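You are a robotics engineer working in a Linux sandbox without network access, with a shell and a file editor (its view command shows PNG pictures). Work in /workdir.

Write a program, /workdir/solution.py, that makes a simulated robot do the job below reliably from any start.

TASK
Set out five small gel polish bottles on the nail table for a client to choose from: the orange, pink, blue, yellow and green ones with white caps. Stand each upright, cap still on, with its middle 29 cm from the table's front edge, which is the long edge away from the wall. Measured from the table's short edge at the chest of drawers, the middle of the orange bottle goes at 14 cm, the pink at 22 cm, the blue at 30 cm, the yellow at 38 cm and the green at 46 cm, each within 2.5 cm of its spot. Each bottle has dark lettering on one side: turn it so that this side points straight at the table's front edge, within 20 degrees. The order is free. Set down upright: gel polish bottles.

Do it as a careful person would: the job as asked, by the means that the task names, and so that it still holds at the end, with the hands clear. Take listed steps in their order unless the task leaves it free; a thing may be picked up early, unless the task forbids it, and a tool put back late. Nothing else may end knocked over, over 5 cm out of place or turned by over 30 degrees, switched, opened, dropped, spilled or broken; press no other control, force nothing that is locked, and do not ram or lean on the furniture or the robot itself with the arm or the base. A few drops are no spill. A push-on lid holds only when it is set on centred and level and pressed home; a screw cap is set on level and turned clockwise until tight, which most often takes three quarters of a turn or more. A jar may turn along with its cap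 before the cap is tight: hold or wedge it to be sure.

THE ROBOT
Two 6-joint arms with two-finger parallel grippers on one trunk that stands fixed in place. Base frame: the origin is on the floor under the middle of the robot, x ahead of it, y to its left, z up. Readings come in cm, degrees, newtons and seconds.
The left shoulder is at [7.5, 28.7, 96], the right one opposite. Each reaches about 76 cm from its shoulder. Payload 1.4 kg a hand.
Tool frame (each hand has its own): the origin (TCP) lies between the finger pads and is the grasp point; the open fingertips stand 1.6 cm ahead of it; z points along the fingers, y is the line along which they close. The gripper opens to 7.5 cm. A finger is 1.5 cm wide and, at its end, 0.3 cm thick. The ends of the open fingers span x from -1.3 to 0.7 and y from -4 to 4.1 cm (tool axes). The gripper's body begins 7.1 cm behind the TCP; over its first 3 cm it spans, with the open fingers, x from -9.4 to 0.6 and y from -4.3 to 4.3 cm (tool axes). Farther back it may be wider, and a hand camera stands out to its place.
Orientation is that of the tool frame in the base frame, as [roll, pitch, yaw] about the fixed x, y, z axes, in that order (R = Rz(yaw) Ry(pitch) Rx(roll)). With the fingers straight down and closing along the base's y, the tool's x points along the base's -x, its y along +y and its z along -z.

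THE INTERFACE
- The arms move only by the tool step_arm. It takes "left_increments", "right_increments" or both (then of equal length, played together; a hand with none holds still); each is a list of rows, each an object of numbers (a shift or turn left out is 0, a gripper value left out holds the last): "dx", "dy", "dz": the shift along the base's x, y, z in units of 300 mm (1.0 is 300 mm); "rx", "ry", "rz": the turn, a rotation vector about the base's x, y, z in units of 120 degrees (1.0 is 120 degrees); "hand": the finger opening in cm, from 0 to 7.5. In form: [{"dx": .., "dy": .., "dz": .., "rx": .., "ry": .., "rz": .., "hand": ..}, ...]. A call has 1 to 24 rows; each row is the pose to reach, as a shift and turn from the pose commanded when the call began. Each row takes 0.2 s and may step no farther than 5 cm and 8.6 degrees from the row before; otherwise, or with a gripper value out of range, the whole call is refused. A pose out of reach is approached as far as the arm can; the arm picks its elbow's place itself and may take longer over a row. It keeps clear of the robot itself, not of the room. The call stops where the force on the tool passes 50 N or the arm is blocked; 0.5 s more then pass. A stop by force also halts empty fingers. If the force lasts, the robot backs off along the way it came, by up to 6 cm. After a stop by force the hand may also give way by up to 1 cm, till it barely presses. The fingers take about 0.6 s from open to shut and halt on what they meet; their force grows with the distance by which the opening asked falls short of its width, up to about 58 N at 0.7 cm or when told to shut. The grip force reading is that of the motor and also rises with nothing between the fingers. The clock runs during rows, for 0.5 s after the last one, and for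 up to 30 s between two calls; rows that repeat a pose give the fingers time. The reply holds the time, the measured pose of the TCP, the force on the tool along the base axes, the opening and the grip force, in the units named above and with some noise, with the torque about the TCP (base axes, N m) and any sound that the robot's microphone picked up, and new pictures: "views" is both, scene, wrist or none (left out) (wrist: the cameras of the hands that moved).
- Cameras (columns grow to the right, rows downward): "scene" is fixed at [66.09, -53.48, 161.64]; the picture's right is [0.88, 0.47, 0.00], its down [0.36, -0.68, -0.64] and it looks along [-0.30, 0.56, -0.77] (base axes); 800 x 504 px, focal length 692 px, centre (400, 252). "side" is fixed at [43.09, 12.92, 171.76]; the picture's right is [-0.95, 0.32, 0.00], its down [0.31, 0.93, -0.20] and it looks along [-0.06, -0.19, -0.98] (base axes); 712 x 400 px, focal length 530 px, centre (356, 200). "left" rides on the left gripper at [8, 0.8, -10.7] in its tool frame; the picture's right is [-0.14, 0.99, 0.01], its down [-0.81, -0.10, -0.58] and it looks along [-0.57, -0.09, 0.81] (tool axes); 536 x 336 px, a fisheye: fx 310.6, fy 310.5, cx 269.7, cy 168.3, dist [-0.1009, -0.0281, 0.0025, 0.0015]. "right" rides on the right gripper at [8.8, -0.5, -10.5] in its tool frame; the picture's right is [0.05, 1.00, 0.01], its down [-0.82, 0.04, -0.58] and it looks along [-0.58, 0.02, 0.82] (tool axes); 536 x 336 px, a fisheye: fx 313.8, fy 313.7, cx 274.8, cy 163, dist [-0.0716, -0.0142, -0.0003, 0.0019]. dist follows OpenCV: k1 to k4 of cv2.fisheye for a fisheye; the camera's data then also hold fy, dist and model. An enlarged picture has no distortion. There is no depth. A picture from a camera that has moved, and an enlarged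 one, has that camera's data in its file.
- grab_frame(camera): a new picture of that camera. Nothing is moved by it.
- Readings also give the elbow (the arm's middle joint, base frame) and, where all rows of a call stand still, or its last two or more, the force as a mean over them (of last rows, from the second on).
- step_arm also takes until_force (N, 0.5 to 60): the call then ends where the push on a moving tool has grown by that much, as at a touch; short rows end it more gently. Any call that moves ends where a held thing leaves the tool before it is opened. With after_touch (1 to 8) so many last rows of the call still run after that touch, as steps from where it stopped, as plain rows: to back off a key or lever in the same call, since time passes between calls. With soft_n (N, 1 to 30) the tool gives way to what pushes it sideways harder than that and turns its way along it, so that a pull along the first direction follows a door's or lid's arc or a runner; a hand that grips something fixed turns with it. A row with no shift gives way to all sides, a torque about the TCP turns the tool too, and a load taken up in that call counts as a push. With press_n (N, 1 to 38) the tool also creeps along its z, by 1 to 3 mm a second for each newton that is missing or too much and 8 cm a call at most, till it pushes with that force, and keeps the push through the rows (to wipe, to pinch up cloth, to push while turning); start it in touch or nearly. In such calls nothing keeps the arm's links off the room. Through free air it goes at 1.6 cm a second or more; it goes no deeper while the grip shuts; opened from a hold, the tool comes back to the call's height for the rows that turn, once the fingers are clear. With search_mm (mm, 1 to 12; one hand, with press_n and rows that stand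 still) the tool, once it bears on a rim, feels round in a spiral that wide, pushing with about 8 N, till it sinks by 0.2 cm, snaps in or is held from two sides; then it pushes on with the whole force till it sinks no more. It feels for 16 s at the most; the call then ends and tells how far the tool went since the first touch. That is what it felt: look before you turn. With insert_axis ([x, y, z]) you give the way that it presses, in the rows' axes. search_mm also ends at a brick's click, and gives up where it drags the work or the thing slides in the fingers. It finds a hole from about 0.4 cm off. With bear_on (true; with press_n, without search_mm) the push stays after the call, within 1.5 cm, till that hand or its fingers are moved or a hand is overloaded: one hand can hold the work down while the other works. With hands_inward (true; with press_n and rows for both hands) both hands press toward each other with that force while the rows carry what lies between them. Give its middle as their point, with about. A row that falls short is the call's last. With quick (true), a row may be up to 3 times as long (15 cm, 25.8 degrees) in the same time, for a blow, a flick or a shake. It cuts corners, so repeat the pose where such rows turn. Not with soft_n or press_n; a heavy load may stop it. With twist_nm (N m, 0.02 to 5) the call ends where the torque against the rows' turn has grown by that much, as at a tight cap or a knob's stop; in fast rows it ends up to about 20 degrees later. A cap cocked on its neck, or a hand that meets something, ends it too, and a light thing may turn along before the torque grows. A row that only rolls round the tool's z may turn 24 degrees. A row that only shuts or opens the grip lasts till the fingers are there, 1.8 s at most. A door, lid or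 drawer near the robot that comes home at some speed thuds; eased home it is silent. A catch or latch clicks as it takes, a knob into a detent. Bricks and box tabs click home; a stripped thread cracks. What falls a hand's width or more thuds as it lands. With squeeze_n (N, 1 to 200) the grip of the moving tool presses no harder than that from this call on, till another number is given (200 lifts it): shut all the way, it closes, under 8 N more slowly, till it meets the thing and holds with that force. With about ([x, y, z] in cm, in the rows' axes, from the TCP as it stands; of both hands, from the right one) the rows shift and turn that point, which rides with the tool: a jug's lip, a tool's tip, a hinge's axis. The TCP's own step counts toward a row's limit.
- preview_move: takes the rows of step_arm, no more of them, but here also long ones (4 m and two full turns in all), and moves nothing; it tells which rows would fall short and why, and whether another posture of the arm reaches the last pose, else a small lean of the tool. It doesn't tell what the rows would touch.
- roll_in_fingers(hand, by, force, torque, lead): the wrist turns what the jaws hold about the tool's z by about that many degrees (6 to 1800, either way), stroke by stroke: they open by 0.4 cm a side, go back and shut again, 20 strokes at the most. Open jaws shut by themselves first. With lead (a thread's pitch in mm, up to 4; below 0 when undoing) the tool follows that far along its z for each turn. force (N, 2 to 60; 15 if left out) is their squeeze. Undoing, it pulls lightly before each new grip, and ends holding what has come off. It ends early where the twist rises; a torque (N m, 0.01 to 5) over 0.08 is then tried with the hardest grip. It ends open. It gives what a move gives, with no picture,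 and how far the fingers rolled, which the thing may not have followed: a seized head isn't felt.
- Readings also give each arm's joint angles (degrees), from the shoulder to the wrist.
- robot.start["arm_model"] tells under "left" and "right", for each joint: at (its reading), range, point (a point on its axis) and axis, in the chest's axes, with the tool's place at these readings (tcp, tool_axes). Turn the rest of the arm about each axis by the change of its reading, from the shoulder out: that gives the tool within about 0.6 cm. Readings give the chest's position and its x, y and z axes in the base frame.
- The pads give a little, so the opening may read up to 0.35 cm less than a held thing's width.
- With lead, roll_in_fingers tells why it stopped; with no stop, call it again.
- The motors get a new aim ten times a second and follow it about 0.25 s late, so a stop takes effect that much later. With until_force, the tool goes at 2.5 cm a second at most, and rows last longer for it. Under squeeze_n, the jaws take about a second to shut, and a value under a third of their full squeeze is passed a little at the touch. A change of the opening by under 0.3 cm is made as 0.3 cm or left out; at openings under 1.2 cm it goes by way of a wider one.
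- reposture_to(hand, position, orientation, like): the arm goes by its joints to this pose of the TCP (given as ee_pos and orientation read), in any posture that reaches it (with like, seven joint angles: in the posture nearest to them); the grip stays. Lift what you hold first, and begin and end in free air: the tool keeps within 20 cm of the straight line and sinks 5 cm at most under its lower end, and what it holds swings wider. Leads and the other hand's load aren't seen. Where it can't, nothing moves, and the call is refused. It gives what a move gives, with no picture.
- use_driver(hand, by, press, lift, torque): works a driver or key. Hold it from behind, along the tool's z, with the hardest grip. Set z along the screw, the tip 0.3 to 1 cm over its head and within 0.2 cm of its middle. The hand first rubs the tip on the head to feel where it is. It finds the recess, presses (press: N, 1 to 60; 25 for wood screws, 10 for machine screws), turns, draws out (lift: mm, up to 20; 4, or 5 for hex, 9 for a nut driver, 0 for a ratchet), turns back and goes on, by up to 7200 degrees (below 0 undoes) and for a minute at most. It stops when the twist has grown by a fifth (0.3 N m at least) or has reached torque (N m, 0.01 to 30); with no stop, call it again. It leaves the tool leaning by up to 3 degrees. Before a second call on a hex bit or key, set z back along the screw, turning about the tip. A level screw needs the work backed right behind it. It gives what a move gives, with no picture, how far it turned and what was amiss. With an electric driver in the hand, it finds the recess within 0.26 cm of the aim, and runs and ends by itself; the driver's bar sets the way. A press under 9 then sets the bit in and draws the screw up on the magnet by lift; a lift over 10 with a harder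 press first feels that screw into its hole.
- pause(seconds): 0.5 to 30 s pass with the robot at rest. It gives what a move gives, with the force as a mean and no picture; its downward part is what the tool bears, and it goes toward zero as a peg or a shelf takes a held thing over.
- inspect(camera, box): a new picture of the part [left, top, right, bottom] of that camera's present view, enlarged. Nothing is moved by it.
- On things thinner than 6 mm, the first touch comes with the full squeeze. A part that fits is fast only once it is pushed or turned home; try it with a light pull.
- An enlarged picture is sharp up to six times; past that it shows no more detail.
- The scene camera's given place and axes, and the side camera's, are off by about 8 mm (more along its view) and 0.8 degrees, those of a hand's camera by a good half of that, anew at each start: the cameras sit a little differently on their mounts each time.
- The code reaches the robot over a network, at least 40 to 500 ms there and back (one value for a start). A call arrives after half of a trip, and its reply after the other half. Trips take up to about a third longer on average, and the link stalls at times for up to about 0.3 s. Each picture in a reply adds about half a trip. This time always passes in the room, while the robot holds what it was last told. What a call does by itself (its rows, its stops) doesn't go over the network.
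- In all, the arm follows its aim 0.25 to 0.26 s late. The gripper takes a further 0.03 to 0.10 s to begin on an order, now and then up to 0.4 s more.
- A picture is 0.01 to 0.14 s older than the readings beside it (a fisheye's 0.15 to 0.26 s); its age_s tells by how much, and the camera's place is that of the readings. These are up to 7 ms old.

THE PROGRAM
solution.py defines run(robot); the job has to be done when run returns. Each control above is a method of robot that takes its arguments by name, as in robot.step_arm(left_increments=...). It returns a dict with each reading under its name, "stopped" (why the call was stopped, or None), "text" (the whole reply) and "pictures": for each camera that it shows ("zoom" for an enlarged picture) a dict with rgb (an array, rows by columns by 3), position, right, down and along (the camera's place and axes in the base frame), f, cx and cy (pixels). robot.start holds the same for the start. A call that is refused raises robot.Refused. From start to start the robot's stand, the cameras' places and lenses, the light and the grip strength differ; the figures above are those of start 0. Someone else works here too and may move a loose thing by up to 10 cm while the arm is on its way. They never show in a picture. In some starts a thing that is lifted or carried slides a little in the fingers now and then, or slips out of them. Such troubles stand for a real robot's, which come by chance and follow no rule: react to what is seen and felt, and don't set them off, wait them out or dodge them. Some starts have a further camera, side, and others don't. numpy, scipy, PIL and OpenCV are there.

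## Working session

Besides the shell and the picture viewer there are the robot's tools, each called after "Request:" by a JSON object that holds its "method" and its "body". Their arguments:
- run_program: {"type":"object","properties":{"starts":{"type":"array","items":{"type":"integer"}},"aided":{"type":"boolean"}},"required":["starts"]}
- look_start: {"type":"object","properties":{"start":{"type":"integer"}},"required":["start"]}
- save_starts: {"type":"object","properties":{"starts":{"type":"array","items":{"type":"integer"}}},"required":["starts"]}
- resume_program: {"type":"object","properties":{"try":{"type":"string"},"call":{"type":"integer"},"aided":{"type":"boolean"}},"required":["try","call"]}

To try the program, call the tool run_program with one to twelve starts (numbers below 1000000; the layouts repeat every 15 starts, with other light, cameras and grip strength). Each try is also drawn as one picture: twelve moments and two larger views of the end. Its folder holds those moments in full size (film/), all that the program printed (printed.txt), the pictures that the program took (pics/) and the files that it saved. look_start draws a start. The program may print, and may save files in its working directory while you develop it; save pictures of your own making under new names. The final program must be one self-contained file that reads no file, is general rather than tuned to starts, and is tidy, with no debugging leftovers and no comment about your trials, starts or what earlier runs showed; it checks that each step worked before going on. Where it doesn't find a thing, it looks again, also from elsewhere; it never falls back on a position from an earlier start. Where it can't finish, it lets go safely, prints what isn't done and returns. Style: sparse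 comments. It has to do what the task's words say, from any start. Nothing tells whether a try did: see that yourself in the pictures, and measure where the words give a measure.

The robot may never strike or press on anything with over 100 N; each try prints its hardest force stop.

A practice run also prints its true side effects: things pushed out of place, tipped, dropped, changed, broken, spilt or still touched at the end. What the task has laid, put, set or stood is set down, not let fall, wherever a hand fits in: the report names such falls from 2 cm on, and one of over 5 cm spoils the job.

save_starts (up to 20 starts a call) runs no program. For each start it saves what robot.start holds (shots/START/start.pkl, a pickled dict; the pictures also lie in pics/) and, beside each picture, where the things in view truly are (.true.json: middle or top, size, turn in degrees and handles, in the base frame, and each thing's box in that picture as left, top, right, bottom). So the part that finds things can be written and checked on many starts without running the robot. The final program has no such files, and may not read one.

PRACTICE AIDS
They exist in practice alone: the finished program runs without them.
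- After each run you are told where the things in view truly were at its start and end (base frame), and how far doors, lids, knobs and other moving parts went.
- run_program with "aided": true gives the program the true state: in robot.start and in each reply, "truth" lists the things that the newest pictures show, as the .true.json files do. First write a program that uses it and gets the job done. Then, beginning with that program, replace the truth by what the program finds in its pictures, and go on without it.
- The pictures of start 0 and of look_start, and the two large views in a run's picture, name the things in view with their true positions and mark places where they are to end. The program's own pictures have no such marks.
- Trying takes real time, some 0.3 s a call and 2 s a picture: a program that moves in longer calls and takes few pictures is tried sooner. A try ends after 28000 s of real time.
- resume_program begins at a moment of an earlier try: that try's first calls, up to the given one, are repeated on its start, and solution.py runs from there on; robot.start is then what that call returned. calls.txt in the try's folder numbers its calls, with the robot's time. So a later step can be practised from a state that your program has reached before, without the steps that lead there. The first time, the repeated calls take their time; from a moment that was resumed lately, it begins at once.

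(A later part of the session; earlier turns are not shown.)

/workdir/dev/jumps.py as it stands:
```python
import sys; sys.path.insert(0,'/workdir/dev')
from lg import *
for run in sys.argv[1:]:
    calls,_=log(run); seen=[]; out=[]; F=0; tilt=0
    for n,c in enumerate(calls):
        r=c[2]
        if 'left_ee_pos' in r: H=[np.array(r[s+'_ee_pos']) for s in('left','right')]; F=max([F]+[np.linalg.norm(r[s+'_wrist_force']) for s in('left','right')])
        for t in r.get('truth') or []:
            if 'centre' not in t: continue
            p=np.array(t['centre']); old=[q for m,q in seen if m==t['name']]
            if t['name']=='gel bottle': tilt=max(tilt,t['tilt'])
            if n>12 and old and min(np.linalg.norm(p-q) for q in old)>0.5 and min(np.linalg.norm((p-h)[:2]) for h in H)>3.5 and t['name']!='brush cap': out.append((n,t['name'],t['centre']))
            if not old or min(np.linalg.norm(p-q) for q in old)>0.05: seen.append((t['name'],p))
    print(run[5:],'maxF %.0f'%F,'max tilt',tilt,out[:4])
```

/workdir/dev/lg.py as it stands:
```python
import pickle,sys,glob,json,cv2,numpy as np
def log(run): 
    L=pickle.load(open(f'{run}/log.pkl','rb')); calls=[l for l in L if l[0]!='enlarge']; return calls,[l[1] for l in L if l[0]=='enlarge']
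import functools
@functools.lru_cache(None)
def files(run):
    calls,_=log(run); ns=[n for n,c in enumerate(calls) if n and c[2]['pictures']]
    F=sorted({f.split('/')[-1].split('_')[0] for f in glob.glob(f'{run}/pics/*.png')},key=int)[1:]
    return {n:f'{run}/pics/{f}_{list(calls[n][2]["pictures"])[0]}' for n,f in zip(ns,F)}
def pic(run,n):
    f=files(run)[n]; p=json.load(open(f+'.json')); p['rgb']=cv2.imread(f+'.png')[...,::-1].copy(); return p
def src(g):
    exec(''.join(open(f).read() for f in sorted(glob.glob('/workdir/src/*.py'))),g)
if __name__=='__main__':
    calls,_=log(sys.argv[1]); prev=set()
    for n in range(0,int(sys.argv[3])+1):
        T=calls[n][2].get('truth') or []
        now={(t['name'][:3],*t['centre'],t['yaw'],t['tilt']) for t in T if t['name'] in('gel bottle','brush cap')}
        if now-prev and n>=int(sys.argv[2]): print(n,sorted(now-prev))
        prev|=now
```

Request:
{"method": "run_program", "body": {"starts": [214,215,216,217,218,219,220,221,222,223,224,225], "aided": true}}

```text
start 214: the program ran to its end; ended at 224 s after 204 calls; force stops 0; side effects: none; picture: runs/026_start214/film.png
truly, at the start (base frame, cm): gel bottle middle [44.9, -6.3, 78.7], turned -24.0 degrees; nail table top [66.9, 56.6, 76.5], turned -84.0 degrees; gel bottle middle [42.0, 1.4, 78.7], turned -154.0 degrees; gel bottle middle [43.1, 9.6, 78.7], turned -139.0 degrees; gel bottle middle [40.2, 17.3, 78.7], turned -134.0 degrees; gel bottle middle [41.3, 25.5, 78.7], turned -34.0 degrees; brush cap middle [40.2, 17.3, 80.3], turned -134.0 degrees; brush cap middle [41.3, 25.5, 80.3], turned -34.0 degrees; brush cap middle [43.1, 9.6, 80.3], turned -139.0 degrees; brush cap middle [42.0, 1.4, 80.3], turned -154.0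 degrees; brush cap middle [41.0, 36.5, 80.3], turned 96.0 degrees; gel bottle middle [41.0, 36.5, 78.7], turned 96.0 degrees; brush cap middle [44.9, -6.3, 80.3], turned -24.0 degrees; thirty second key middle [68.1, 20.0, 85.2], slid to -0.0 (shut 0.0, open 0.2); sixty second key middle [68.5, 16.0, 85.2], slid to -0.0 (shut 0.0, open 0.2); worn emery board middle [60.1, 32.4, 76.7], turned 4.0 degrees
truly, at the end (base frame, cm): gel bottle middle [57.4, -5.6, 78.7], turned -82.0 degrees; nail table top [66.9, 56.6, 76.5], turned -84.0 degrees; gel bottle middle [56.2, 2.7, 78.7], turned -86.0 degrees; gel bottle middle [55.4, 10.8, 78.7], turned -82.0 degrees; gel bottle middle [54.5, 18.8, 78.7], turned -83.0 degrees; gel bottle middle [53.9, 26.1, 78.7], turned -86.0 degrees; brush cap middle [41.0, 36.5, 80.3], turned 96.0 degrees; gel bottle middle [41.0, 36.5, 78.7], turned 96.0 degrees; brush cap middle [53.9, 26.1, 80.3], turned -86.0 degrees; brush cap middle [54.5, 18.8, 80.3], turned -83.0 degrees; brush cap middle [55.4, 10.8, 80.3], turned -82.0 degrees; brush cap middle [57.4, -5.6, 80.3], turned -82.0 degrees; worn emery board middle [60.1, 32.4, 76.7], turned 4.0 degrees; brush cap middle [56.2, 2.7, 80.3], turned -86.0 degrees; wax picker pencil middle [60.3, 35.4, 76.8], turned 7.0 degrees
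truly, parts that move: thirty second key slides from 0 (shut) to 2 (open) mm: -0 at the start, -0 to -0 on the way, -0 at the end; sixty second key slides from 0 (shut) to 2 (open) mm: -0 at the start, -0 to -0 on the way, -0 at the end; ninety second key slides from 0 (shut) to 2 (open) mm: -0 at the start, -0 to -0 on the way, -0 at the end; curing lamp drawer slides from 0 (shut) to 100 (open) mm: 0 at the start, 0 to 0 on the way, 0 at the end
All five bottles stand on their spots with the lettering to the front.

start 215: the program ran to its end; ended at 217 s after 200 calls; force stops 0; side effects: none; picture: runs/026_start215/film.png
truly, at the start (base frame, cm): gel bottle middle [39.1, -13.1, 79.0], turned -30.0 degrees; nail table top [67.7, 47.1, 76.7], turned -90.0 degrees; gel bottle middle [37.0, -5.1, 79.0], turned -160.0 degrees; gel bottle middle [39.0, 2.9, 79.0], turned -145.0 degrees; gel bottle middle [36.9, 10.9, 79.0], turned -140.0 degrees; gel bottle middle [38.9, 18.9, 79.0], turned -40.0 degrees; brush cap middle [39.1, -13.1, 80.5], turned -30.0 degrees; brush cap middle [37.0, -5.1, 80.5], turned -160.0 degrees; brush cap middle [36.9, 10.9, 80.5], turned -140.0 degrees; brush cap middle [38.9, 18.9, 80.5], turned -40.0 degrees; brush cap middle [39.0, 2.9, 80.5], turned -145.0 degrees; brush cap middle [39.8, 29.9, 80.5], turned 90.0 degrees; gel bottle middle [39.8, 29.9, 79.0], turned 90.0 degrees; worn emery board middle [58.3, 23.8, 76.9], turned -2.0 degrees; wax picker pencil middle [58.8, 26.7, 77.1], turned 1.0 degrees; thirty second key middle [64.9, 10.6, 85.4], slid to -0.0 (shut 0.0, open 0.2)
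truly, at the end (base frame, cm): gel bottle middle [51.4, -13.6, 79.0], turned -88.0 degrees; nail table top [67.7, 47.1, 76.7], turned -90.0 degrees; gel bottle middle [51.1, -6.0, 79.0], turned -88.0 degrees; gel bottle middle [51.5, 2.7, 79.0], turned -90.0 degrees; gel bottle middle [51.0, 10.3, 79.0], turned -91.0 degrees; gel bottle middle [51.6, 18.2, 79.0], turned -92.0 degrees; brush cap middle [39.8, 29.9, 80.5], turned 90.0 degrees; gel bottle middle [39.8, 29.9, 79.0], turned 90.0 degrees; brush cap middle [51.6, 18.2, 80.5], turned -92.0 degrees; brush cap middle [51.4, -13.6, 80.5], turned -88.0 degrees; brush cap middle [51.0, 10.3, 80.5], turned -91.0 degrees; brush cap middle [51.1, -6.0, 80.5], turned -88.0 degrees; brush cap middle [51.5, 2.7, 80.5], turned -90.0 degrees; worn emery board middle [58.3, 23.8, 76.9], turned -2.0 degrees; wax picker pencil middle [58.8, 26.7, 77.1], turned 1.0 degrees; rhinestone wheel cover middle [58.9, 40.1, 77.8], turned to 178.6 degrees (shut 0.0, open 360.0)
truly, parts that move: thirty second key slides from 0 (shut) to 2 (open) mm: -0 at the start, -0 to -0 on the way, -0 at the end; ninety second key slides from 0 (shut) to 2 (open) mm: -0 at the start, -0 to -0 on the way, -0 at the end; rhinestone wheel cover turns from 0 (shut) to 360 (open) degrees: 178.6 at the start, 178.6 to 178.6 on the way, 178.6 at the end; sixty second key slides from 0 (shut) to 2 (open) mm: -0 at the start, -0 to -0 on the way, -0 at the end; tweezer arm turns from 0 (shut) to 3 (open) degrees: -0 at the start, -0 to -0 on the way, -0 at the end; curing lamp drawer slides from 0 (shut) to 100 (open) mm: 0 at the start, 0 to 0 on the way, 0 at the end
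All five bottles stand on their spots with the lettering to the front.

start 216: the program ran to its end; ended at 220 s after 191 calls; force stops 0; side effects: none; picture: runs/026_start216/film.png
truly, at the start (base frame, cm): gel bottle middle [38.3, -14.3, 80.0], turned -35.0 degrees; nail table top [72.9, 43.9, 77.7], turned -95.0 degrees; gel bottle middle [37.0, -6.0, 80.0], turned -165.0 degrees; gel bottle middle [39.7, 1.9, 80.0], turned -150.0 degrees; gel bottle middle [38.4, 10.2, 80.0], turned -145.0 degrees; gel bottle middle [41.1, 18.1, 80.0], turned -45.0 degrees; brush cap middle [38.4, 10.2, 81.6], turned -145.0 degrees; brush cap middle [41.1, 18.1, 81.6], turned -45.0 degrees; brush cap middle [39.7, 1.9, 81.6], turned -150.0 degrees; brush cap middle [43.0, 29.1, 81.6], turned 85.0 degrees; gel bottle middle [43.0, 29.1, 80.0], turned 85.0 degrees; brush cap middle [37.0, -6.0, 81.6], turned -165.0 degrees; brush cap middle [38.3, -14.3, 81.6], turned -35.0 degrees; worn emery board middle [61.2, 21.3, 77.9], turned -7.0 degrees; thirty second key middle [66.7, 7.2, 86.6], slid to -0.0 (shut 0.0, open 0.2); wax picker pencil middle [62.0, 24.2, 78.1], turned -4.0 degrees
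truly, at the end (base frame, cm): gel bottle middle [49.9, -16.5, 80.0], turned -92.0 degrees; nail table top [72.9, 43.9, 77.7], turned -95.0 degrees; gel bottle middle [51.5, -8.2, 80.0], turned -92.0 degrees; gel bottle middle [51.7, -0.7, 80.0], turned -95.0 degrees; gel bottle middle [52.5, 7.2, 80.0], turned -95.0 degrees; gel bottle middle [53.3, 15.5, 80.0], turned -96.0 degrees; brush cap middle [43.0, 29.1, 81.6], turned 85.0 degrees; gel bottle middle [43.0, 29.1, 80.0], turned 85.0 degrees; brush cap middle [49.9, -16.5, 81.6], turned -92.0 degrees; brush cap middle [53.3, 15.5, 81.6], turned -96.0 degrees; brush cap middle [51.5, -8.2, 81.6], turned -92.0 degrees; brush cap middle [52.5, 7.2, 81.6], turned -95.0 degrees; brush cap middle [51.7, -0.7, 81.6], turned -95.0 degrees; worn emery board middle [61.2, 21.3, 77.9], turned -7.0 degrees; wax picker pencil middle [62.0, 24.2, 78.1], turned -4.0 degrees
truly, parts that move: thirty second key slides from 0 (shut) to 2 (open) mm: -0 at the start, -0 to -0 on the way, -0 at the end; sixty second key slides from 0 (shut) to 2 (open) mm: -0 at the start, -0 to -0 on the way, -0 at the end; tweezer arm turns from 0 (shut) to 3 (open) degrees: -0 at the start, -0 to -0 on the way, -0 at the end; ninety second key slides from 0 (shut) to 2 (open) mm: -0 at the start, -0 to -0 on the way, -0 at the end; curing lamp drawer slides from 0 (shut) to 102 (open) mm: 0 at the start, 0 to 0 on the way, 0 at the end
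All five bottles stand on their spots with the lettering to the front.

start 217: the program ran to its end; ended at 204 s after 201 calls; force stops 0; side effects: none; picture: runs/026_start217/film.png
truly, at the start (base frame, cm): gel bottle middle [42.8, -17.1, 77.6], turned -35.0 degrees; nail table top [76.5, 40.4, 75.4], turned -95.0 degrees; gel bottle middle [41.4, -9.0, 77.6], turned -165.0 degrees; gel bottle middle [44.1, -1.1, 77.6], turned -150.0 degrees; gel bottle middle [42.7, 7.0, 77.6], turned -145.0 degrees; gel bottle middle [45.3, 14.8, 77.6], turned -45.0 degrees; brush cap middle [42.7, 7.0, 79.2], turned -145.0 degrees; brush cap middle [45.3, 14.8, 79.2], turned -45.0 degrees; brush cap middle [44.1, -1.1, 79.2], turned -150.0 degrees; brush cap middle [47.2, 25.7, 79.2], turned 85.0 degrees; brush cap middle [41.4, -9.0, 79.2], turned -165.0 degrees; gel bottle middle [47.2, 25.7, 77.6], turned 85.0 degrees; brush cap middle [42.8, -17.1, 79.2], turned -35.0 degrees; wax picker pencil middle [63.1, 21.4, 75.8], turned -3.0 degrees; worn emery board middle [65.1, 18.0, 75.6], turned -7.0 degrees; thirty second key middle [70.6, 4.3, 84.1], slid to -0.0 (shut 0.0, open 0.2)
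truly, at the end (base frame, cm): gel bottle middle [55.2, -18.6, 77.6], turned -94.0 degrees; nail table top [76.5, 40.4, 75.4], turned -95.0 degrees; gel bottle middle [55.5, -11.1, 77.6], turned -94.0 degrees; gel bottle middle [56.5, -3.0, 77.6], turned -94.0 degrees; gel bottle middle [57.1, 4.2, 77.6], turned -95.0 degrees; gel bottle middle [57.7, 12.5, 77.6], turned -96.0 degrees; brush cap middle [47.2, 25.7, 79.2], turned 85.0 degrees; gel bottle middle [47.2, 25.7, 77.6], turned 85.0 degrees; brush cap middle [55.2, -18.6, 79.2], turned -94.0 degrees; brush cap middle [55.5, -11.1, 79.2], turned -94.0 degrees; brush cap middle [57.7, 12.5, 79.2], turned -96.0 degrees; brush cap middle [57.1, 4.2, 79.2], turned -95.0 degrees; brush cap middle [56.5, -3.0, 79.2], turned -94.0 degrees
truly, parts that move: thirty second key slides from 0 (shut) to 2 (open) mm: -0 at the start, -0 to -0 on the way, -0 at the end; tweezer arm turns from 0 (shut) to 3 (open) degrees: -0 at the start, -0 to -0 on the way, -0 at the end; sixty second key slides from 0 (shut) to 2 (open) mm: -0 at the start, -0 to -0 on the way, -0 at the end; ninety second key slides from 0 (shut) to 2 (open) mm: -0 at the start, -0 to -0 on the way, -0 at the end; curing lamp drawer slides from 0 (shut) to 100 (open) mm: 0 at the start, 0 to 0 on the way, 0 at the end
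All five bottles stand on their spots with the lettering to the front.

start 218: the program ran to its end; ended at 238 s after 202 calls; force stops 0; side effects: none; picture: runs/026_start218/film.png
truly, at the start (base frame, cm): gel bottle middle [36.7, -17.5, 78.4], turned -35.0 degrees; gel bottle middle [35.4, -9.4, 78.4], turned -165.0 degrees; gel bottle middle [38.1, -1.6, 78.4], turned -150.0 degrees; gel bottle middle [36.8, 6.6, 78.4], turned -145.0 degrees; gel bottle middle [39.5, 14.4, 78.4], turned -45.0 degrees; brush cap middle [36.8, 6.6, 80.0], turned -145.0 degrees; brush cap middle [38.1, -1.6, 80.0], turned -150.0 degrees; brush cap middle [35.4, -9.4, 80.0], turned -165.0 degrees; brush cap middle [39.5, 14.4, 80.0], turned -45.0 degrees; brush cap middle [36.7, -17.5, 80.0], turned -35.0 degrees; brush cap middle [41.5, 25.2, 80.0], turned 85.0 degrees; gel bottle middle [41.5, 25.2, 78.4], turned 85.0 degrees; thirty second key middle [64.6, 3.6, 84.9], slid to -0.0 (shut 0.0, open 0.2); sixty second key middle [64.3, -0.4, 84.9], slid to -0.0 (shut 0.0, open 0.2); worn emery board middle [59.3, 17.4, 76.4], turned -7.0 degrees; ninety second key middle [63.9, -4.4, 84.9], slid to -0.0 (shut 0.0, open 0.2)
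truly, at the end (base frame, cm): gel bottle middle [48.0, -19.7, 78.4], turned -94.0 degrees; nail table top [70.8, 39.7, 76.2], turned -95.0 degrees; gel bottle middle [49.6, -12.0, 78.4], turned -95.0 degrees; gel bottle middle [50.0, -4.1, 78.4], turned -94.0 degrees; gel bottle middle [50.7, 3.5, 78.4], turned -95.0 degrees; gel bottle middle [51.2, 12.0, 78.4], turned -96.0 degrees; brush cap middle [41.5, 25.2, 80.0], turned 85.0 degrees; gel bottle middle [41.5, 25.2, 78.4], turned 85.0 degrees; brush cap middle [48.0, -19.7, 80.0], turned -94.0 degrees; brush cap middle [49.6, -12.0, 80.0], turned -95.0 degrees; brush cap middle [51.2, 12.0, 80.0], turned -96.0 degrees; brush cap middle [50.0, -4.1, 80.0], turned -94.0 degrees; brush cap middle [50.7, 3.5, 80.0], turned -95.0 degrees; worn emery board middle [59.3, 17.4, 76.4], turned -7.0 degrees; wax picker pencil middle [60.1, 20.3, 76.6], turned -4.0 degrees; rhinestone wheel cover middle [61.5, 33.6, 77.3], turned to 193.6 degrees (shut 0.0, open 360.0)
truly, parts that move: thirty second key slides from 0 (shut) to 2 (open) mm: -0 at the start, -0 to -0 on the way, -0 at the end; sixty second key slides from 0 (shut) to 2 (open) mm: -0 at the start, -0 to -0 on the way, -0 at the end; ninety second key slides from 0 (shut) to 2 (open) mm: -0 at the start, -0 to -0 on the way, -0 at the end; rhinestone wheel cover turns from 0 (shut) to 360 (open) degrees: 193.6 at the start, 193.6 to 193.6 on the way, 193.6 at the end; tweezer arm turns from 0 (shut) to 3 (open) degrees: -0 at the start, -0 to -0 on the way, -0 at the end; curing lamp drawer slides from 0 (shut) to 100 (open) mm: 0 at the start, 0 to 0 on the way, 0 at the end
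All five bottles stand on their spots with the lettering to the front.

start 219: the program ran to its end; ended at 249 s after 195 calls; force stops 0; side effects: none; picture: runs/026_start219/film.png
truly, at the start (base frame, cm): gel bottle middle [40.6, -11.8, 78.5], turned -24.0 degrees; nail table top [63.6, 50.7, 76.2], turned -84.0 degrees; gel bottle middle [37.8, -4.0, 78.5], turned -154.0 degrees; gel bottle middle [39.0, 4.1, 78.5], turned -139.0 degrees; gel bottle middle [36.3, 11.9, 78.5], turned -134.0 degrees; gel bottle middle [37.5, 20.1, 78.5], turned -34.0 degrees; brush cap middle [36.3, 11.9, 80.0], turned -134.0 degrees; brush cap middle [37.5, 20.1, 80.0], turned -34.0 degrees; brush cap middle [39.0, 4.1, 80.0], turned -139.0 degrees; brush cap middle [37.4, 31.1, 80.0], turned 96.0 degrees; brush cap middle [37.8, -4.0, 80.0], turned -154.0 degrees; gel bottle middle [37.4, 31.1, 78.5], turned 96.0 degrees; brush cap middle [40.6, -11.8, 80.0], turned -24.0 degrees; thirty second key middle [64.2, 14.1, 84.9], slid to -0.0 (shut 0.0, open 0.2); worn emery board middle [56.4, 26.7, 76.4], turned 4.0 degrees; sixty second key middle [64.6, 10.1, 84.9], slid to -0.0 (shut 0.0, open 0.2)
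truly, at the end (base frame, cm): gel bottle middle [52.5, -11.4, 78.5], turned -83.0 degrees; nail table top [63.6, 50.7, 76.2], turned -84.0 degrees; gel bottle middle [52.3, -3.1, 78.5], turned -83.0 degrees; gel bottle middle [51.0, 4.2, 78.5], turned -86.0 degrees; gel bottle middle [50.5, 12.1, 78.5], turned -86.0 degrees; gel bottle middle [49.8, 20.3, 78.5], turned -85.0 degrees; brush cap middle [37.4, 31.1, 80.0], turned 96.0 degrees; gel bottle middle [37.4, 31.1, 78.5], turned 96.0 degrees; brush cap middle [49.8, 20.3, 80.0], turned -85.0 degrees; brush cap middle [50.5, 12.1, 80.0], turned -86.0 degrees; brush cap middle [52.5, -11.4, 80.0], turned -83.0 degrees; brush cap middle [51.0, 4.2, 80.0], turned -86.0 degrees; worn emery board middle [56.4, 26.7, 76.4], turned 4.0 degrees; wax picker pencil middle [56.6, 29.7, 76.6], turned 7.0 degrees; brush cap middle [52.3, -3.1, 80.0], turned -83.0 degrees; rhinestone wheel cover middle [55.7, 42.9, 77.3], turned to 26.9 degrees (shut 0.0, open 360.0)
truly, parts that move: thirty second key slides from 0 (shut) to 2 (open) mm: -0 at the start, -0 to -0 on the way, -0 at the end; sixty second key slides from 0 (shut) to 2 (open) mm: -0 at the start, -0 to -0 on the way, -0 at the end; rhinestone wheel cover turns from 0 (shut) to 360 (open) degrees: 26.9 at the start, 26.9 to 26.9 on the way, 26.9 at the end; ninety second key slides from 0 (shut) to 2 (open) mm: -0 at the start, -0 to -0 on the way, -0 at the end; curing lamp drawer slides from 0 (shut) to 100 (open) mm: 0 at the start, 0 to 0 on the way, 0 at the end
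All five bottles stand on their spots with the lettering to the front.

start 220: the program ran to its end; ended at 217 s after 204 calls; force stops 0; side effects: none; picture: runs/026_start220/film.png
truly, at the start (base frame, cm): gel bottle middle [43.7, -19.1, 78.1], turned -30.0 degrees; nail table top [72.3, 41.1, 75.9], turned -90.0 degrees; gel bottle middle [41.6, -11.1, 78.1], turned -160.0 degrees; gel bottle middle [43.6, -3.1, 78.1], turned -145.0 degrees; gel bottle middle [41.5, 4.9, 78.1], turned -140.0 degrees; gel bottle middle [43.4, 12.9, 78.1], turned -40.0 degrees; brush cap middle [41.5, 4.9, 79.7], turned -140.0 degrees; brush cap middle [43.4, 12.9, 79.7], turned -40.0 degrees; brush cap middle [43.6, -3.1, 79.7], turned -145.0 degrees; brush cap middle [44.4, 23.9, 79.7], turned 90.0 degrees; gel bottle middle [44.4, 23.9, 78.1], turned 90.0 degrees; brush cap middle [41.6, -11.1, 79.7], turned -160.0 degrees; brush cap middle [43.7, -19.1, 79.7], turned -30.0 degrees
truly, at the end (base frame, cm): gel bottle middle [55.6, -19.7, 78.1], turned -86.0 degrees; nail table top [72.3, 41.1, 75.9], turned -90.0 degrees; gel bottle middle [56.7, -11.8, 78.1], turned -86.0 degrees; gel bottle middle [56.2, -3.8, 78.1], turned -86.0 degrees; gel bottle middle [56.0, 3.3, 78.1], turned -89.0 degrees; gel bottle middle [55.3, 11.7, 78.1], turned -90.0 degrees; brush cap middle [44.4, 23.9, 79.7], turned 90.0 degrees; gel bottle middle [44.4, 23.9, 78.1], turned 90.0 degrees; brush cap middle [55.6, -19.7, 79.7], turned -86.0 degrees; brush cap middle [55.3, 11.7, 79.7], turned -90.0 degrees; brush cap middle [56.7, -11.8, 79.7], turned -86.0 degrees; brush cap middle [56.0, 3.3, 79.7], turned -89.0 degrees; brush cap middle [56.2, -3.8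, 79.7], turned -86.0 degrees
truly, parts that move: rhinestone wheel cover turns from 0 (shut) to 360 (open) degrees: 354 at the start, 354 to 354 on the way, 354 at the end; thirty second key slides from 0 (shut) to 2 (open) mm: -0 at the start, -0 to -0 on the way, -0 at the end; tweezer arm turns from 0 (shut) to 3 (open) degrees: -0 at the start, -0 to -0 on the way, -0 at the end; sixty second key slides from 0 (shut) to 2 (open) mm: -0 at the start, -0 to -0 on the way, -0 at the end; ninety second key slides from 0 (shut) to 2 (open) mm: -0 at the start, -0 to -0 on the way, -0 at the end; curing lamp drawer slides from 0 (shut) to 100 (open) mm: 0 at the start, 0 to 0 on the way, 0 at the end
All five bottles stand on their spots with the lettering to the front.

start 221: the program ran to its end; ended at 223 s after 196 calls; force stops 0; side effects: none; picture: runs/026_start221/film.png
truly, at the start (base frame, cm): gel bottle middle [41.3, -10.1, 78.6], turned -26.0 degrees; nail table top [65.8, 51.9, 76.3], turned -86.0 degrees; gel bottle middle [38.7, -2.2, 78.6], turned -156.0 degrees; gel bottle middle [40.1, 5.9, 78.6], turned -141.0 degrees; gel bottle middle [37.5, 13.7, 78.6], turned -136.0 degrees; gel bottle middle [38.9, 21.9, 78.6], turned -36.0 degrees; brush cap middle [38.9, 21.9, 80.1], turned -36.0 degrees; brush cap middle [37.5, 13.7, 80.1], turned -136.0 degrees; brush cap middle [39.1, 32.9, 80.1], turned 94.0 degrees; gel bottle middle [39.1, 32.9, 78.6], turned 94.0 degrees; brush cap middle [40.1, 5.9, 80.1], turned -141.0 degrees; brush cap middle [38.7, -2.2, 80.1], turned -156.0 degrees; worn emery board middle [58.0, 28.1, 76.5], turned 2.0 degrees; wax picker pencil middle [58.3, 31.0, 76.7], turned 5.0 degrees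; thirty second key middle [65.5, 15.3, 85.0], slid to -0.0 (shut 0.0, open 0.2); sixty second key middle [65.8, 11.3, 85.0], slid to -0.0 (shut 0.0, open 0.2)
truly, at the end (base frame, cm): gel bottle middle [53.4, -10.0, 78.6], turned -85.0 degrees; nail table top [65.8, 51.9, 76.3], turned -86.0 degrees; gel bottle middle [53.4, -2.2, 78.6], turned -87.0 degrees; gel bottle middle [52.6, 5.2, 78.6], turned -85.0 degrees; gel bottle middle [52.0, 13.2, 78.6], turned -84.0 degrees; gel bottle middle [50.9, 21.1, 78.6], turned -85.0 degrees; brush cap middle [39.1, 32.9, 80.1], turned 94.0 degrees; gel bottle middle [39.1, 32.9, 78.6], turned 94.0 degrees; brush cap middle [50.9, 21.1, 80.1], turned -85.0 degrees; brush cap middle [52.0, 13.2, 80.1], turned -84.0 degrees; brush cap middle [53.4, -10.0, 80.1], turned -85.0 degrees; brush cap middle [52.6, 5.2, 80.1], turned -85.0 degrees; worn emery board middle [58.0, 28.1, 76.5], turned 2.0 degrees; wax picker pencil middle [58.3, 31.0, 76.7], turned 5.0 degrees; brush cap middle [53.4, -2.2, 80.1], turned -87.0 degrees; rhinestone wheel cover middle [57.6, 44.2, 77.4], turned to 152.6 degrees (shut 0.0, open 360.0)
truly, parts that move: thirty second key slides from 0 (shut) to 2 (open) mm: -0 at the start, -0 to -0 on the way, -0 at the end; sixty second key slides from 0 (shut) to 2 (open) mm: -0 at the start, -0 to -0 on the way, -0 at the end; rhinestone wheel cover turns from 0 (shut) to 360 (open) degrees: 152.6 at the start, 152.6 to 152.6 on the way, 152.6 at the end; ninety second key slides from 0 (shut) to 2 (open) mm: -0 at the start, -0 to -0 on the way, -0 at the end; tweezer arm turns from 0 (shut) to 3 (open) degrees: -0 at the start, -0 to -0 on the way, -0 at the end; curing lamp drawer slides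 from 0 (shut) to 100 (open) mm: 0 at the start, 0 to 0 on the way, 0 at the end
All five bottles stand on their spots with the lettering to the front.

start 222: the program ran to its end; ended at 197 s after 196 calls; force stops 0; side effects: none; picture: runs/026_start222/film.png
truly, at the start (base frame, cm): gel bottle middle [41.2, -13.9, 78.0], turned -35.0 degrees; nail table top [75.3, 43.4, 75.8], turned -95.0 degrees; gel bottle middle [39.9, -5.7, 78.0], turned -165.0 degrees; gel bottle middle [42.6, 2.1, 78.0], turned -150.0 degrees; gel bottle middle [41.3, 10.2, 78.0], turned -145.0 degrees; gel bottle middle [44.0, 18.0, 78.0], turned -45.0 degrees; brush cap middle [41.3, 10.2, 79.6], turned -145.0 degrees; brush cap middle [44.0, 18.0, 79.6], turned -45.0 degrees; brush cap middle [42.6, 2.1, 79.6], turned -150.0 degrees; brush cap middle [45.9, 28.9, 79.6], turned 85.0 degrees; brush cap middle [39.9, -5.7, 79.6], turned -165.0 degrees; gel bottle middle [45.9, 28.9, 78.0], turned 85.0 degrees; brush cap middle [41.2, -13.9, 79.6], turned -35.0 degrees; wax picker pencil middle [62.5, 24.4, 76.1], turned -4.0 degrees; worn emery board middle [63.8, 21.1, 76.0], turned -7.0 degrees; thirty second key middle [69.1, 7.3, 84.5], slid to -0.0 (shut 0.0, open 0.2)
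truly, at the end (base frame, cm): gel bottle middle [53.1, -15.9, 78.0], turned -94.0 degrees; nail table top [75.3, 43.4, 75.8], turned -95.0 degrees; gel bottle middle [54.0, -7.9, 78.0], turned -95.0 degrees; gel bottle middle [54.9, -0.3, 78.0], turned -93.0 degrees; gel bottle middle [55.4, 7.7, 78.0], turned -93.0 degrees; gel bottle middle [55.6, 15.8, 78.0], turned -94.0 degrees; brush cap middle [45.9, 28.9, 79.6], turned 85.0 degrees; gel bottle middle [45.9, 28.9, 78.0], turned 85.0 degrees; brush cap middle [53.1, -15.9, 79.6], turned -94.0 degrees; brush cap middle [55.6, 15.8, 79.6], turned -94.0 degrees; brush cap middle [54.0, -7.9, 79.6], turned -95.0 degrees; brush cap middle [55.4, 7.7, 79.6], turned -93.0 degrees; brush cap middle [54.9, -0.3, 79.6], turned -93.0 degrees; wax picker pencil middle [62.5, 24.4, 76.1], turned -4.0 degrees
truly, parts that move: thirty second key slides from 0 (shut) to 2 (open) mm: -0 at the start, -0 to -0 on the way, -0 at the end; sixty second key slides from 0 (shut) to 2 (open) mm: -0 at the start, -0 to -0 on the way, -0 at the end; tweezer arm turns from 0 (shut) to 3 (open) degrees: -0 at the start, -0 to -0 on the way, -0 at the end; ninety second key slides from 0 (shut) to 2 (open) mm: -0 at the start, -0 to -0 on the way, -0 at the end; curing lamp drawer slides from 0 (shut) to 100 (open) mm: 0 at the start, 0 to 0 on the way, 0 at the end
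All five bottles stand on their spots with the lettering to the front.

start 223: the program ran to its end; ended at 250 s after 202 calls; force stops 0; side effects: none; picture: runs/026_start223/film.png
truly, at the start (base frame, cm): gel bottle middle [40.8, -8.3, 77.3], turned -26.0 degrees; nail table top [64.8, 52.6, 75.1], turned -86.0 degrees; gel bottle middle [38.3, -0.6, 77.3], turned -156.0 degrees; gel bottle middle [39.7, 7.4, 77.3], turned -141.0 degrees; gel bottle middle [37.1, 15.0, 77.3], turned -136.0 degrees; gel bottle middle [38.5, 23.0, 77.3], turned -36.0 degrees; brush cap middle [38.5, 23.0, 78.8], turned -36.0 degrees; brush cap middle [37.1, 15.0, 78.8], turned -136.0 degrees; brush cap middle [38.6, 33.9, 78.8], turned 94.0 degrees; gel bottle middle [38.6, 33.9, 77.3], turned 94.0 degrees; brush cap middle [39.7, 7.4, 78.8], turned -141.0 degrees; brush cap middle [38.3, -0.6, 78.8], turned -156.0 degrees; worn emery board middle [57.2, 29.2, 75.3], turned 2.0 degrees; wax picker pencil middle [57.5, 32.1, 75.5], turned 5.0 degrees; thirty second key middle [64.6, 16.6, 83.6], slid to -0.0 (shut 0.0, open 0.1); brush cap middle [40.8, -8.3, 78.8], turned -26.0 degrees
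truly, at the end (base frame, cm): gel bottle middle [53.1, -7.8, 77.3], turned -84.0 degrees; nail table top [64.8, 52.6, 75.1], turned -86.0 degrees; gel bottle middle [53.0, 0.3, 77.3], turned -86.0 degrees; gel bottle middle [52.0, 7.2, 77.3], turned -87.0 degrees; gel bottle middle [51.5, 15.3, 77.3], turned -87.0 degrees; gel bottle middle [51.1, 23.6, 77.3], turned -88.0 degrees; brush cap middle [38.6, 33.9, 78.8], turned 94.0 degrees; gel bottle middle [38.6, 33.9, 77.3], turned 94.0 degrees; brush cap middle [51.1, 23.6, 78.8], turned -88.0 degrees; brush cap middle [51.5, 15.3, 78.8], turned -87.0 degrees; brush cap middle [52.0, 7.2, 78.8], turned -87.0 degrees; brush cap middle [53.1, -7.8, 78.8], turned -84.0 degrees; worn emery board middle [57.2, 29.2, 75.3], turned 2.0 degrees; wax picker pencil middle [57.5, 32.1, 75.5], turned 5.0 degrees; thirty second key middle [64.6, 16.6, 83.6], slid to -0.0 (shut 0.0, open 0.1); brush cap middle [53.0, 0.3, 78.8], turned -86.0 degrees
truly, parts that move: thirty second key slides from 0 (shut) to 1 (open) mm: -0 at the start, -0 to -0 on the way, -0 at the end; sixty second key slides from 0 (shut) to 1 (open) mm: -0 at the start, -0 to -0 on the way, -0 at the end; tweezer arm turns from 0 (shut) to 3 (open) degrees: -0 at the start, -0 to -0 on the way, -0 at the end; ninety second key slides from 0 (shut) to 1 (open) mm: -0 at the start, -0 to -0 on the way, -0 at the end; curing lamp drawer slides from 0 (shut) to 98 (open) mm: 0 at the start, 0 to 0 on the way, 0 at the end
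All five bottles stand on their spots with the lettering to the front.

start 224: the program ran to its end; ended at 234 s after 233 calls; force stops 0; side effects: none; picture: runs/026_start224/film.png
truly, at the start (base frame, cm): gel bottle middle [42.4, -13.9, 79.2], turned -35.0 degrees; nail table top [76.1, 43.6, 77.0], turned -95.0 degrees; gel bottle middle [41.1, -5.7, 79.2], turned -165.0 degrees; gel bottle middle [43.7, 2.1, 79.2], turned -150.0 degrees; gel bottle middle [42.3, 10.2, 79.2], turned -145.0 degrees; gel bottle middle [45.0, 18.0, 79.2], turned -45.0 degrees; brush cap middle [42.3, 10.2, 80.8], turned -145.0 degrees; brush cap middle [45.0, 18.0, 80.8], turned -45.0 degrees; brush cap middle [43.7, 2.1, 80.8], turned -150.0 degrees; brush cap middle [41.1, -5.7, 80.8], turned -165.0 degrees; brush cap middle [46.8, 28.9, 80.8], turned 85.0 degrees; gel bottle middle [46.8, 28.9, 79.2], turned 85.0 degrees; brush cap middle [42.4, -13.9, 80.8], turned -35.0 degrees; worn emery board middle [64.8, 21.3, 77.2], turned -7.0 degrees; thirty second key middle [70.2, 7.5, 85.7], slid to -0.0 (shut 0.0, open 0.2); sixty second key middle [69.9, 3.5, 85.7], slid to -0.0 (shut 0.0, open 0.2)
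truly, at the end (base frame, cm): gel bottle middle [54.5, -15.5, 79.2], turned -95.0 degrees; nail table top [76.1, 43.6, 77.0], turned -95.0 degrees; gel bottle middle [55.3, -7.5, 79.2], turned -96.0 degrees; gel bottle middle [56.0, -0.6, 79.2], turned -93.0 degrees; gel bottle middle [56.5, 7.8, 79.2], turned -93.0 degrees; gel bottle middle [57.1, 15.9, 79.2], turned -94.0 degrees; brush cap middle [46.8, 28.9, 80.8], turned 85.0 degrees; gel bottle middle [46.8, 28.9, 79.2], turned 85.0 degrees; brush cap middle [54.5, -15.5, 80.8], turned -95.0 degrees; brush cap middle [57.1, 15.9, 80.8], turned -94.0 degrees; brush cap middle [55.3, -7.5, 80.8], turned -96.0 degrees; brush cap middle [56.5, 7.8, 80.8], turned -93.0 degrees; brush cap middle [56.0, -0.6, 80.8], turned -93.0 degrees
truly, parts that move: thirty second key slides from 0 (shut) to 2 (open) mm: -0 at the start, -0 to -0 on the way, -0 at the end; sixty second key slides from 0 (shut) to 2 (open) mm: -0 at the start, -0 to -0 on the way, -0 at the end; tweezer arm turns from 0 (shut) to 3 (open) degrees: -0 at the start, -0 to -0 on the way, -0 at the end; ninety second key slides from 0 (shut) to 2 (open) mm: -0 at the start, -0 to -0 on the way, -0 at the end; curing lamp drawer slides from 0 (shut) to 100 (open) mm: 0 at the start, 0 to 0 on the way, 0 at the end
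The green bottle slid in the fingers and is set down.
All five bottles stand on their spots with the lettering to the front.

start 225: the program ran to its end; ended at 217 s after 198 calls; force stops 0; side effects: none; picture: runs/026_start225/film.png
truly, at the start (base frame, cm): gel bottle middle [46.7, -16.6, 78.4], turned -26.0 degrees; nail table top [71.8, 45.2, 76.2], turned -86.0 degrees; gel bottle middle [44.1, -8.7, 78.4], turned -156.0 degrees; gel bottle middle [45.6, -0.6, 78.4], turned -141.0 degrees; gel bottle middle [43.1, 7.2, 78.4], turned -136.0 degrees; gel bottle middle [44.6, 15.4, 78.4], turned -36.0 degrees; brush cap middle [43.1, 7.2, 79.9], turned -136.0 degrees; brush cap middle [44.6, 15.4, 79.9], turned -36.0 degrees; brush cap middle [45.6, -0.6, 79.9], turned -141.0 degrees; brush cap middle [44.9, 26.4, 79.9], turned 94.0 degrees; brush cap middle [44.1, -8.7, 79.9], turned -156.0 degrees; gel bottle middle [44.9, 26.4, 78.4], turned 94.0 degrees; brush cap middle [46.7, -16.6, 79.9], turned -26.0 degrees
truly, at the end (base frame, cm): gel bottle middle [58.4, -16.9, 78.4], turned -86.0 degrees; nail table top [71.8, 45.2, 76.2], turned -86.0 degrees; gel bottle middle [58.4, -9.4, 78.4], turned -87.0 degrees; gel bottle middle [58.0, -1.3, 78.4], turned -85.0 degrees; gel bottle middle [57.3, 6.6, 78.4], turned -85.0 degrees; gel bottle middle [56.4, 15.1, 78.4], turned -87.0 degrees; brush cap middle [44.9, 26.4, 79.9], turned 94.0 degrees; gel bottle middle [44.9, 26.4, 78.4], turned 94.0 degrees; brush cap middle [56.4, 15.1, 79.9], turned -87.0 degrees; brush cap middle [58.4, -16.9, 79.9], turned -86.0 degrees; brush cap middle [58.4, -9.4, 79.9], turned -87.0 degrees; brush cap middle [57.3, 6.6, 79.9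], turned -85.0 degrees
truly, parts that move: thirty second key slides from 0 (shut) to 2 (open) mm: -0 at the start, -0 to -0 on the way, -0 at the end; sixty second key slides from 0 (shut) to 2 (open) mm: -0 at the start, -0 to -0 on the way, -0 at the end; tweezer arm turns from 0 (shut) to 3 (open) degrees: -0 at the start, -0 to -0 on the way, -0 at the end; ninety second key slides from 0 (shut) to 2 (open) mm: -0 at the start, -0 to -0 on the way, -0 at the end; curing lamp drawer slides from 0 (shut) to 100 (open) mm: 0 at the start, 0 to 0 on the way, 0 at the end
All five bottles stand on their spots with the lettering to the front.
```

```bash
cd /workdir && python3 dev/ev.py runs/026_*; python3 dev/jumps.py runs/026_*
```

```text
026_start214 t 223.2 moves 5 k 1.000 ['size 1.013'] 0.5,0.3/1 0.3,0.7/-3 0.4,0.8/1 0.4,0.9/0 0.7,0.2/-3
026_start215 t 216.2 moves 5 k 1.000 ['size 1.018'] 0.3,0.4/2 0.1,0.0/2 0.5,0.7/0 0.1,0.3/-1 0.8,0.2/-2
026_start216 t 219.2 moves 5 k 1.016 ['size 1.030'] 0.0,0.1/3 0.9,0.5/3 0.5,-0.0/0 0.6,-0.1/0 0.7,0.2/-1
026_start217 t 203.2 moves 5 k 1.000 ['size 1.021'] 0.5,0.5/1 0.2,0.0/1 0.6,0.2/1 0.6,-0.6/0 0.5,-0.3/-1
026_start218 t 236.5 moves 5 k 1.000 ['size 1.024'] -0.5,-0.1/1 0.4,-0.3/0 0.1,-0.4/1 0.2,-0.8/0 -0.0,-0.3/-1
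026_start219 t 247.1 moves 5 k 1.000 ['size 1.015'] -0.1,0.3/1 0.5,0.6/1 -0.0,-0.0/-2 0.3,-0.1/-2 0.4,0.1/-1
026_start220 t 215.9 moves 5 k 1.000 ['size 1.019'] -0.1,0.3/4 1.1,0.2/4 0.6,0.2/4 0.5,-0.7/1 -0.1,-0.3/0
026_start221 t 222.2 moves 5 k 1.000 ['size 1.019'] 0.1,0.2/1 0.7,-0.0/-1 0.4,-0.6/1 0.4,-0.6/2 -0.1,-0.6/1
026_start222 t 196.7 moves 5 k 1.000 ['size 1.018'] 0.0,0.0/1 0.2,0.1/0 0.5,-0.3/2 0.3,-0.3/2 -0.2,-0.2/1
026_start223 t 248.1 moves 5 k 0.983 ['size 1.004'] 0.1,0.4/2 0.6,0.5/0 0.1,-0.5/-1 0.2,-0.4/-1 0.5,-0.1/-2
026_start224 t 233.5 moves 6 k 1.000 ['size 1.018'] 0.2,0.4/0 0.4,0.4/-1 0.5,-0.6/2 0.4,-0.2/2 0.3,-0.1/1
      The green bottle slid in the fingers and is set down.
026_start225 t 215.8 moves 5 k 1.000 ['size 1.020'] -0.4,-0.1/0 0.1,-0.6/-1 0.3,-0.5/1 0.1,-0.6/1 -0.2,-0.0/-1
026_start214 maxF 11 max tilt 4 []
026_start215 maxF 12 max tilt 4 []
026_start216 maxF 12 max tilt 2 []
026_start217 maxF 11 max tilt 3 []
026_start218 maxF 11 max tilt 5 []
026_start219 maxF 7 max tilt 3 []
026_start220 maxF 11 max tilt 4 []
026_start221 maxF 7 max tilt 3 []
026_start222 maxF 11 max tilt 3 []
026_start223 maxF 7 max tilt 4 []
026_start224 maxF 7 max tilt 4 []
026_start225 maxF 12 max tilt 5 []
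```

```bash
cd /workdir && cat build.sh && ./build.sh && wc -l solution.py && grep -n -i -E "truth|shim|debug|open\(|imwrite|pickle" solution.py; python -m pyflakes solution.py 2>&1 | head
```

```text
#!/bin/sh
cd /workdir; cat src/1_vision.py src/2_reading.py src/3_motion.py src/4_job.py "$@" > solution.py; python3 -m py_compile solution.py
1297 solution.py
841:    def open(self, width):
1131:                arm.open(width)
1133:        arm.open(OPENING)
1219:        arm.open(OPENING)
python3.13: No module named pyflakes
```

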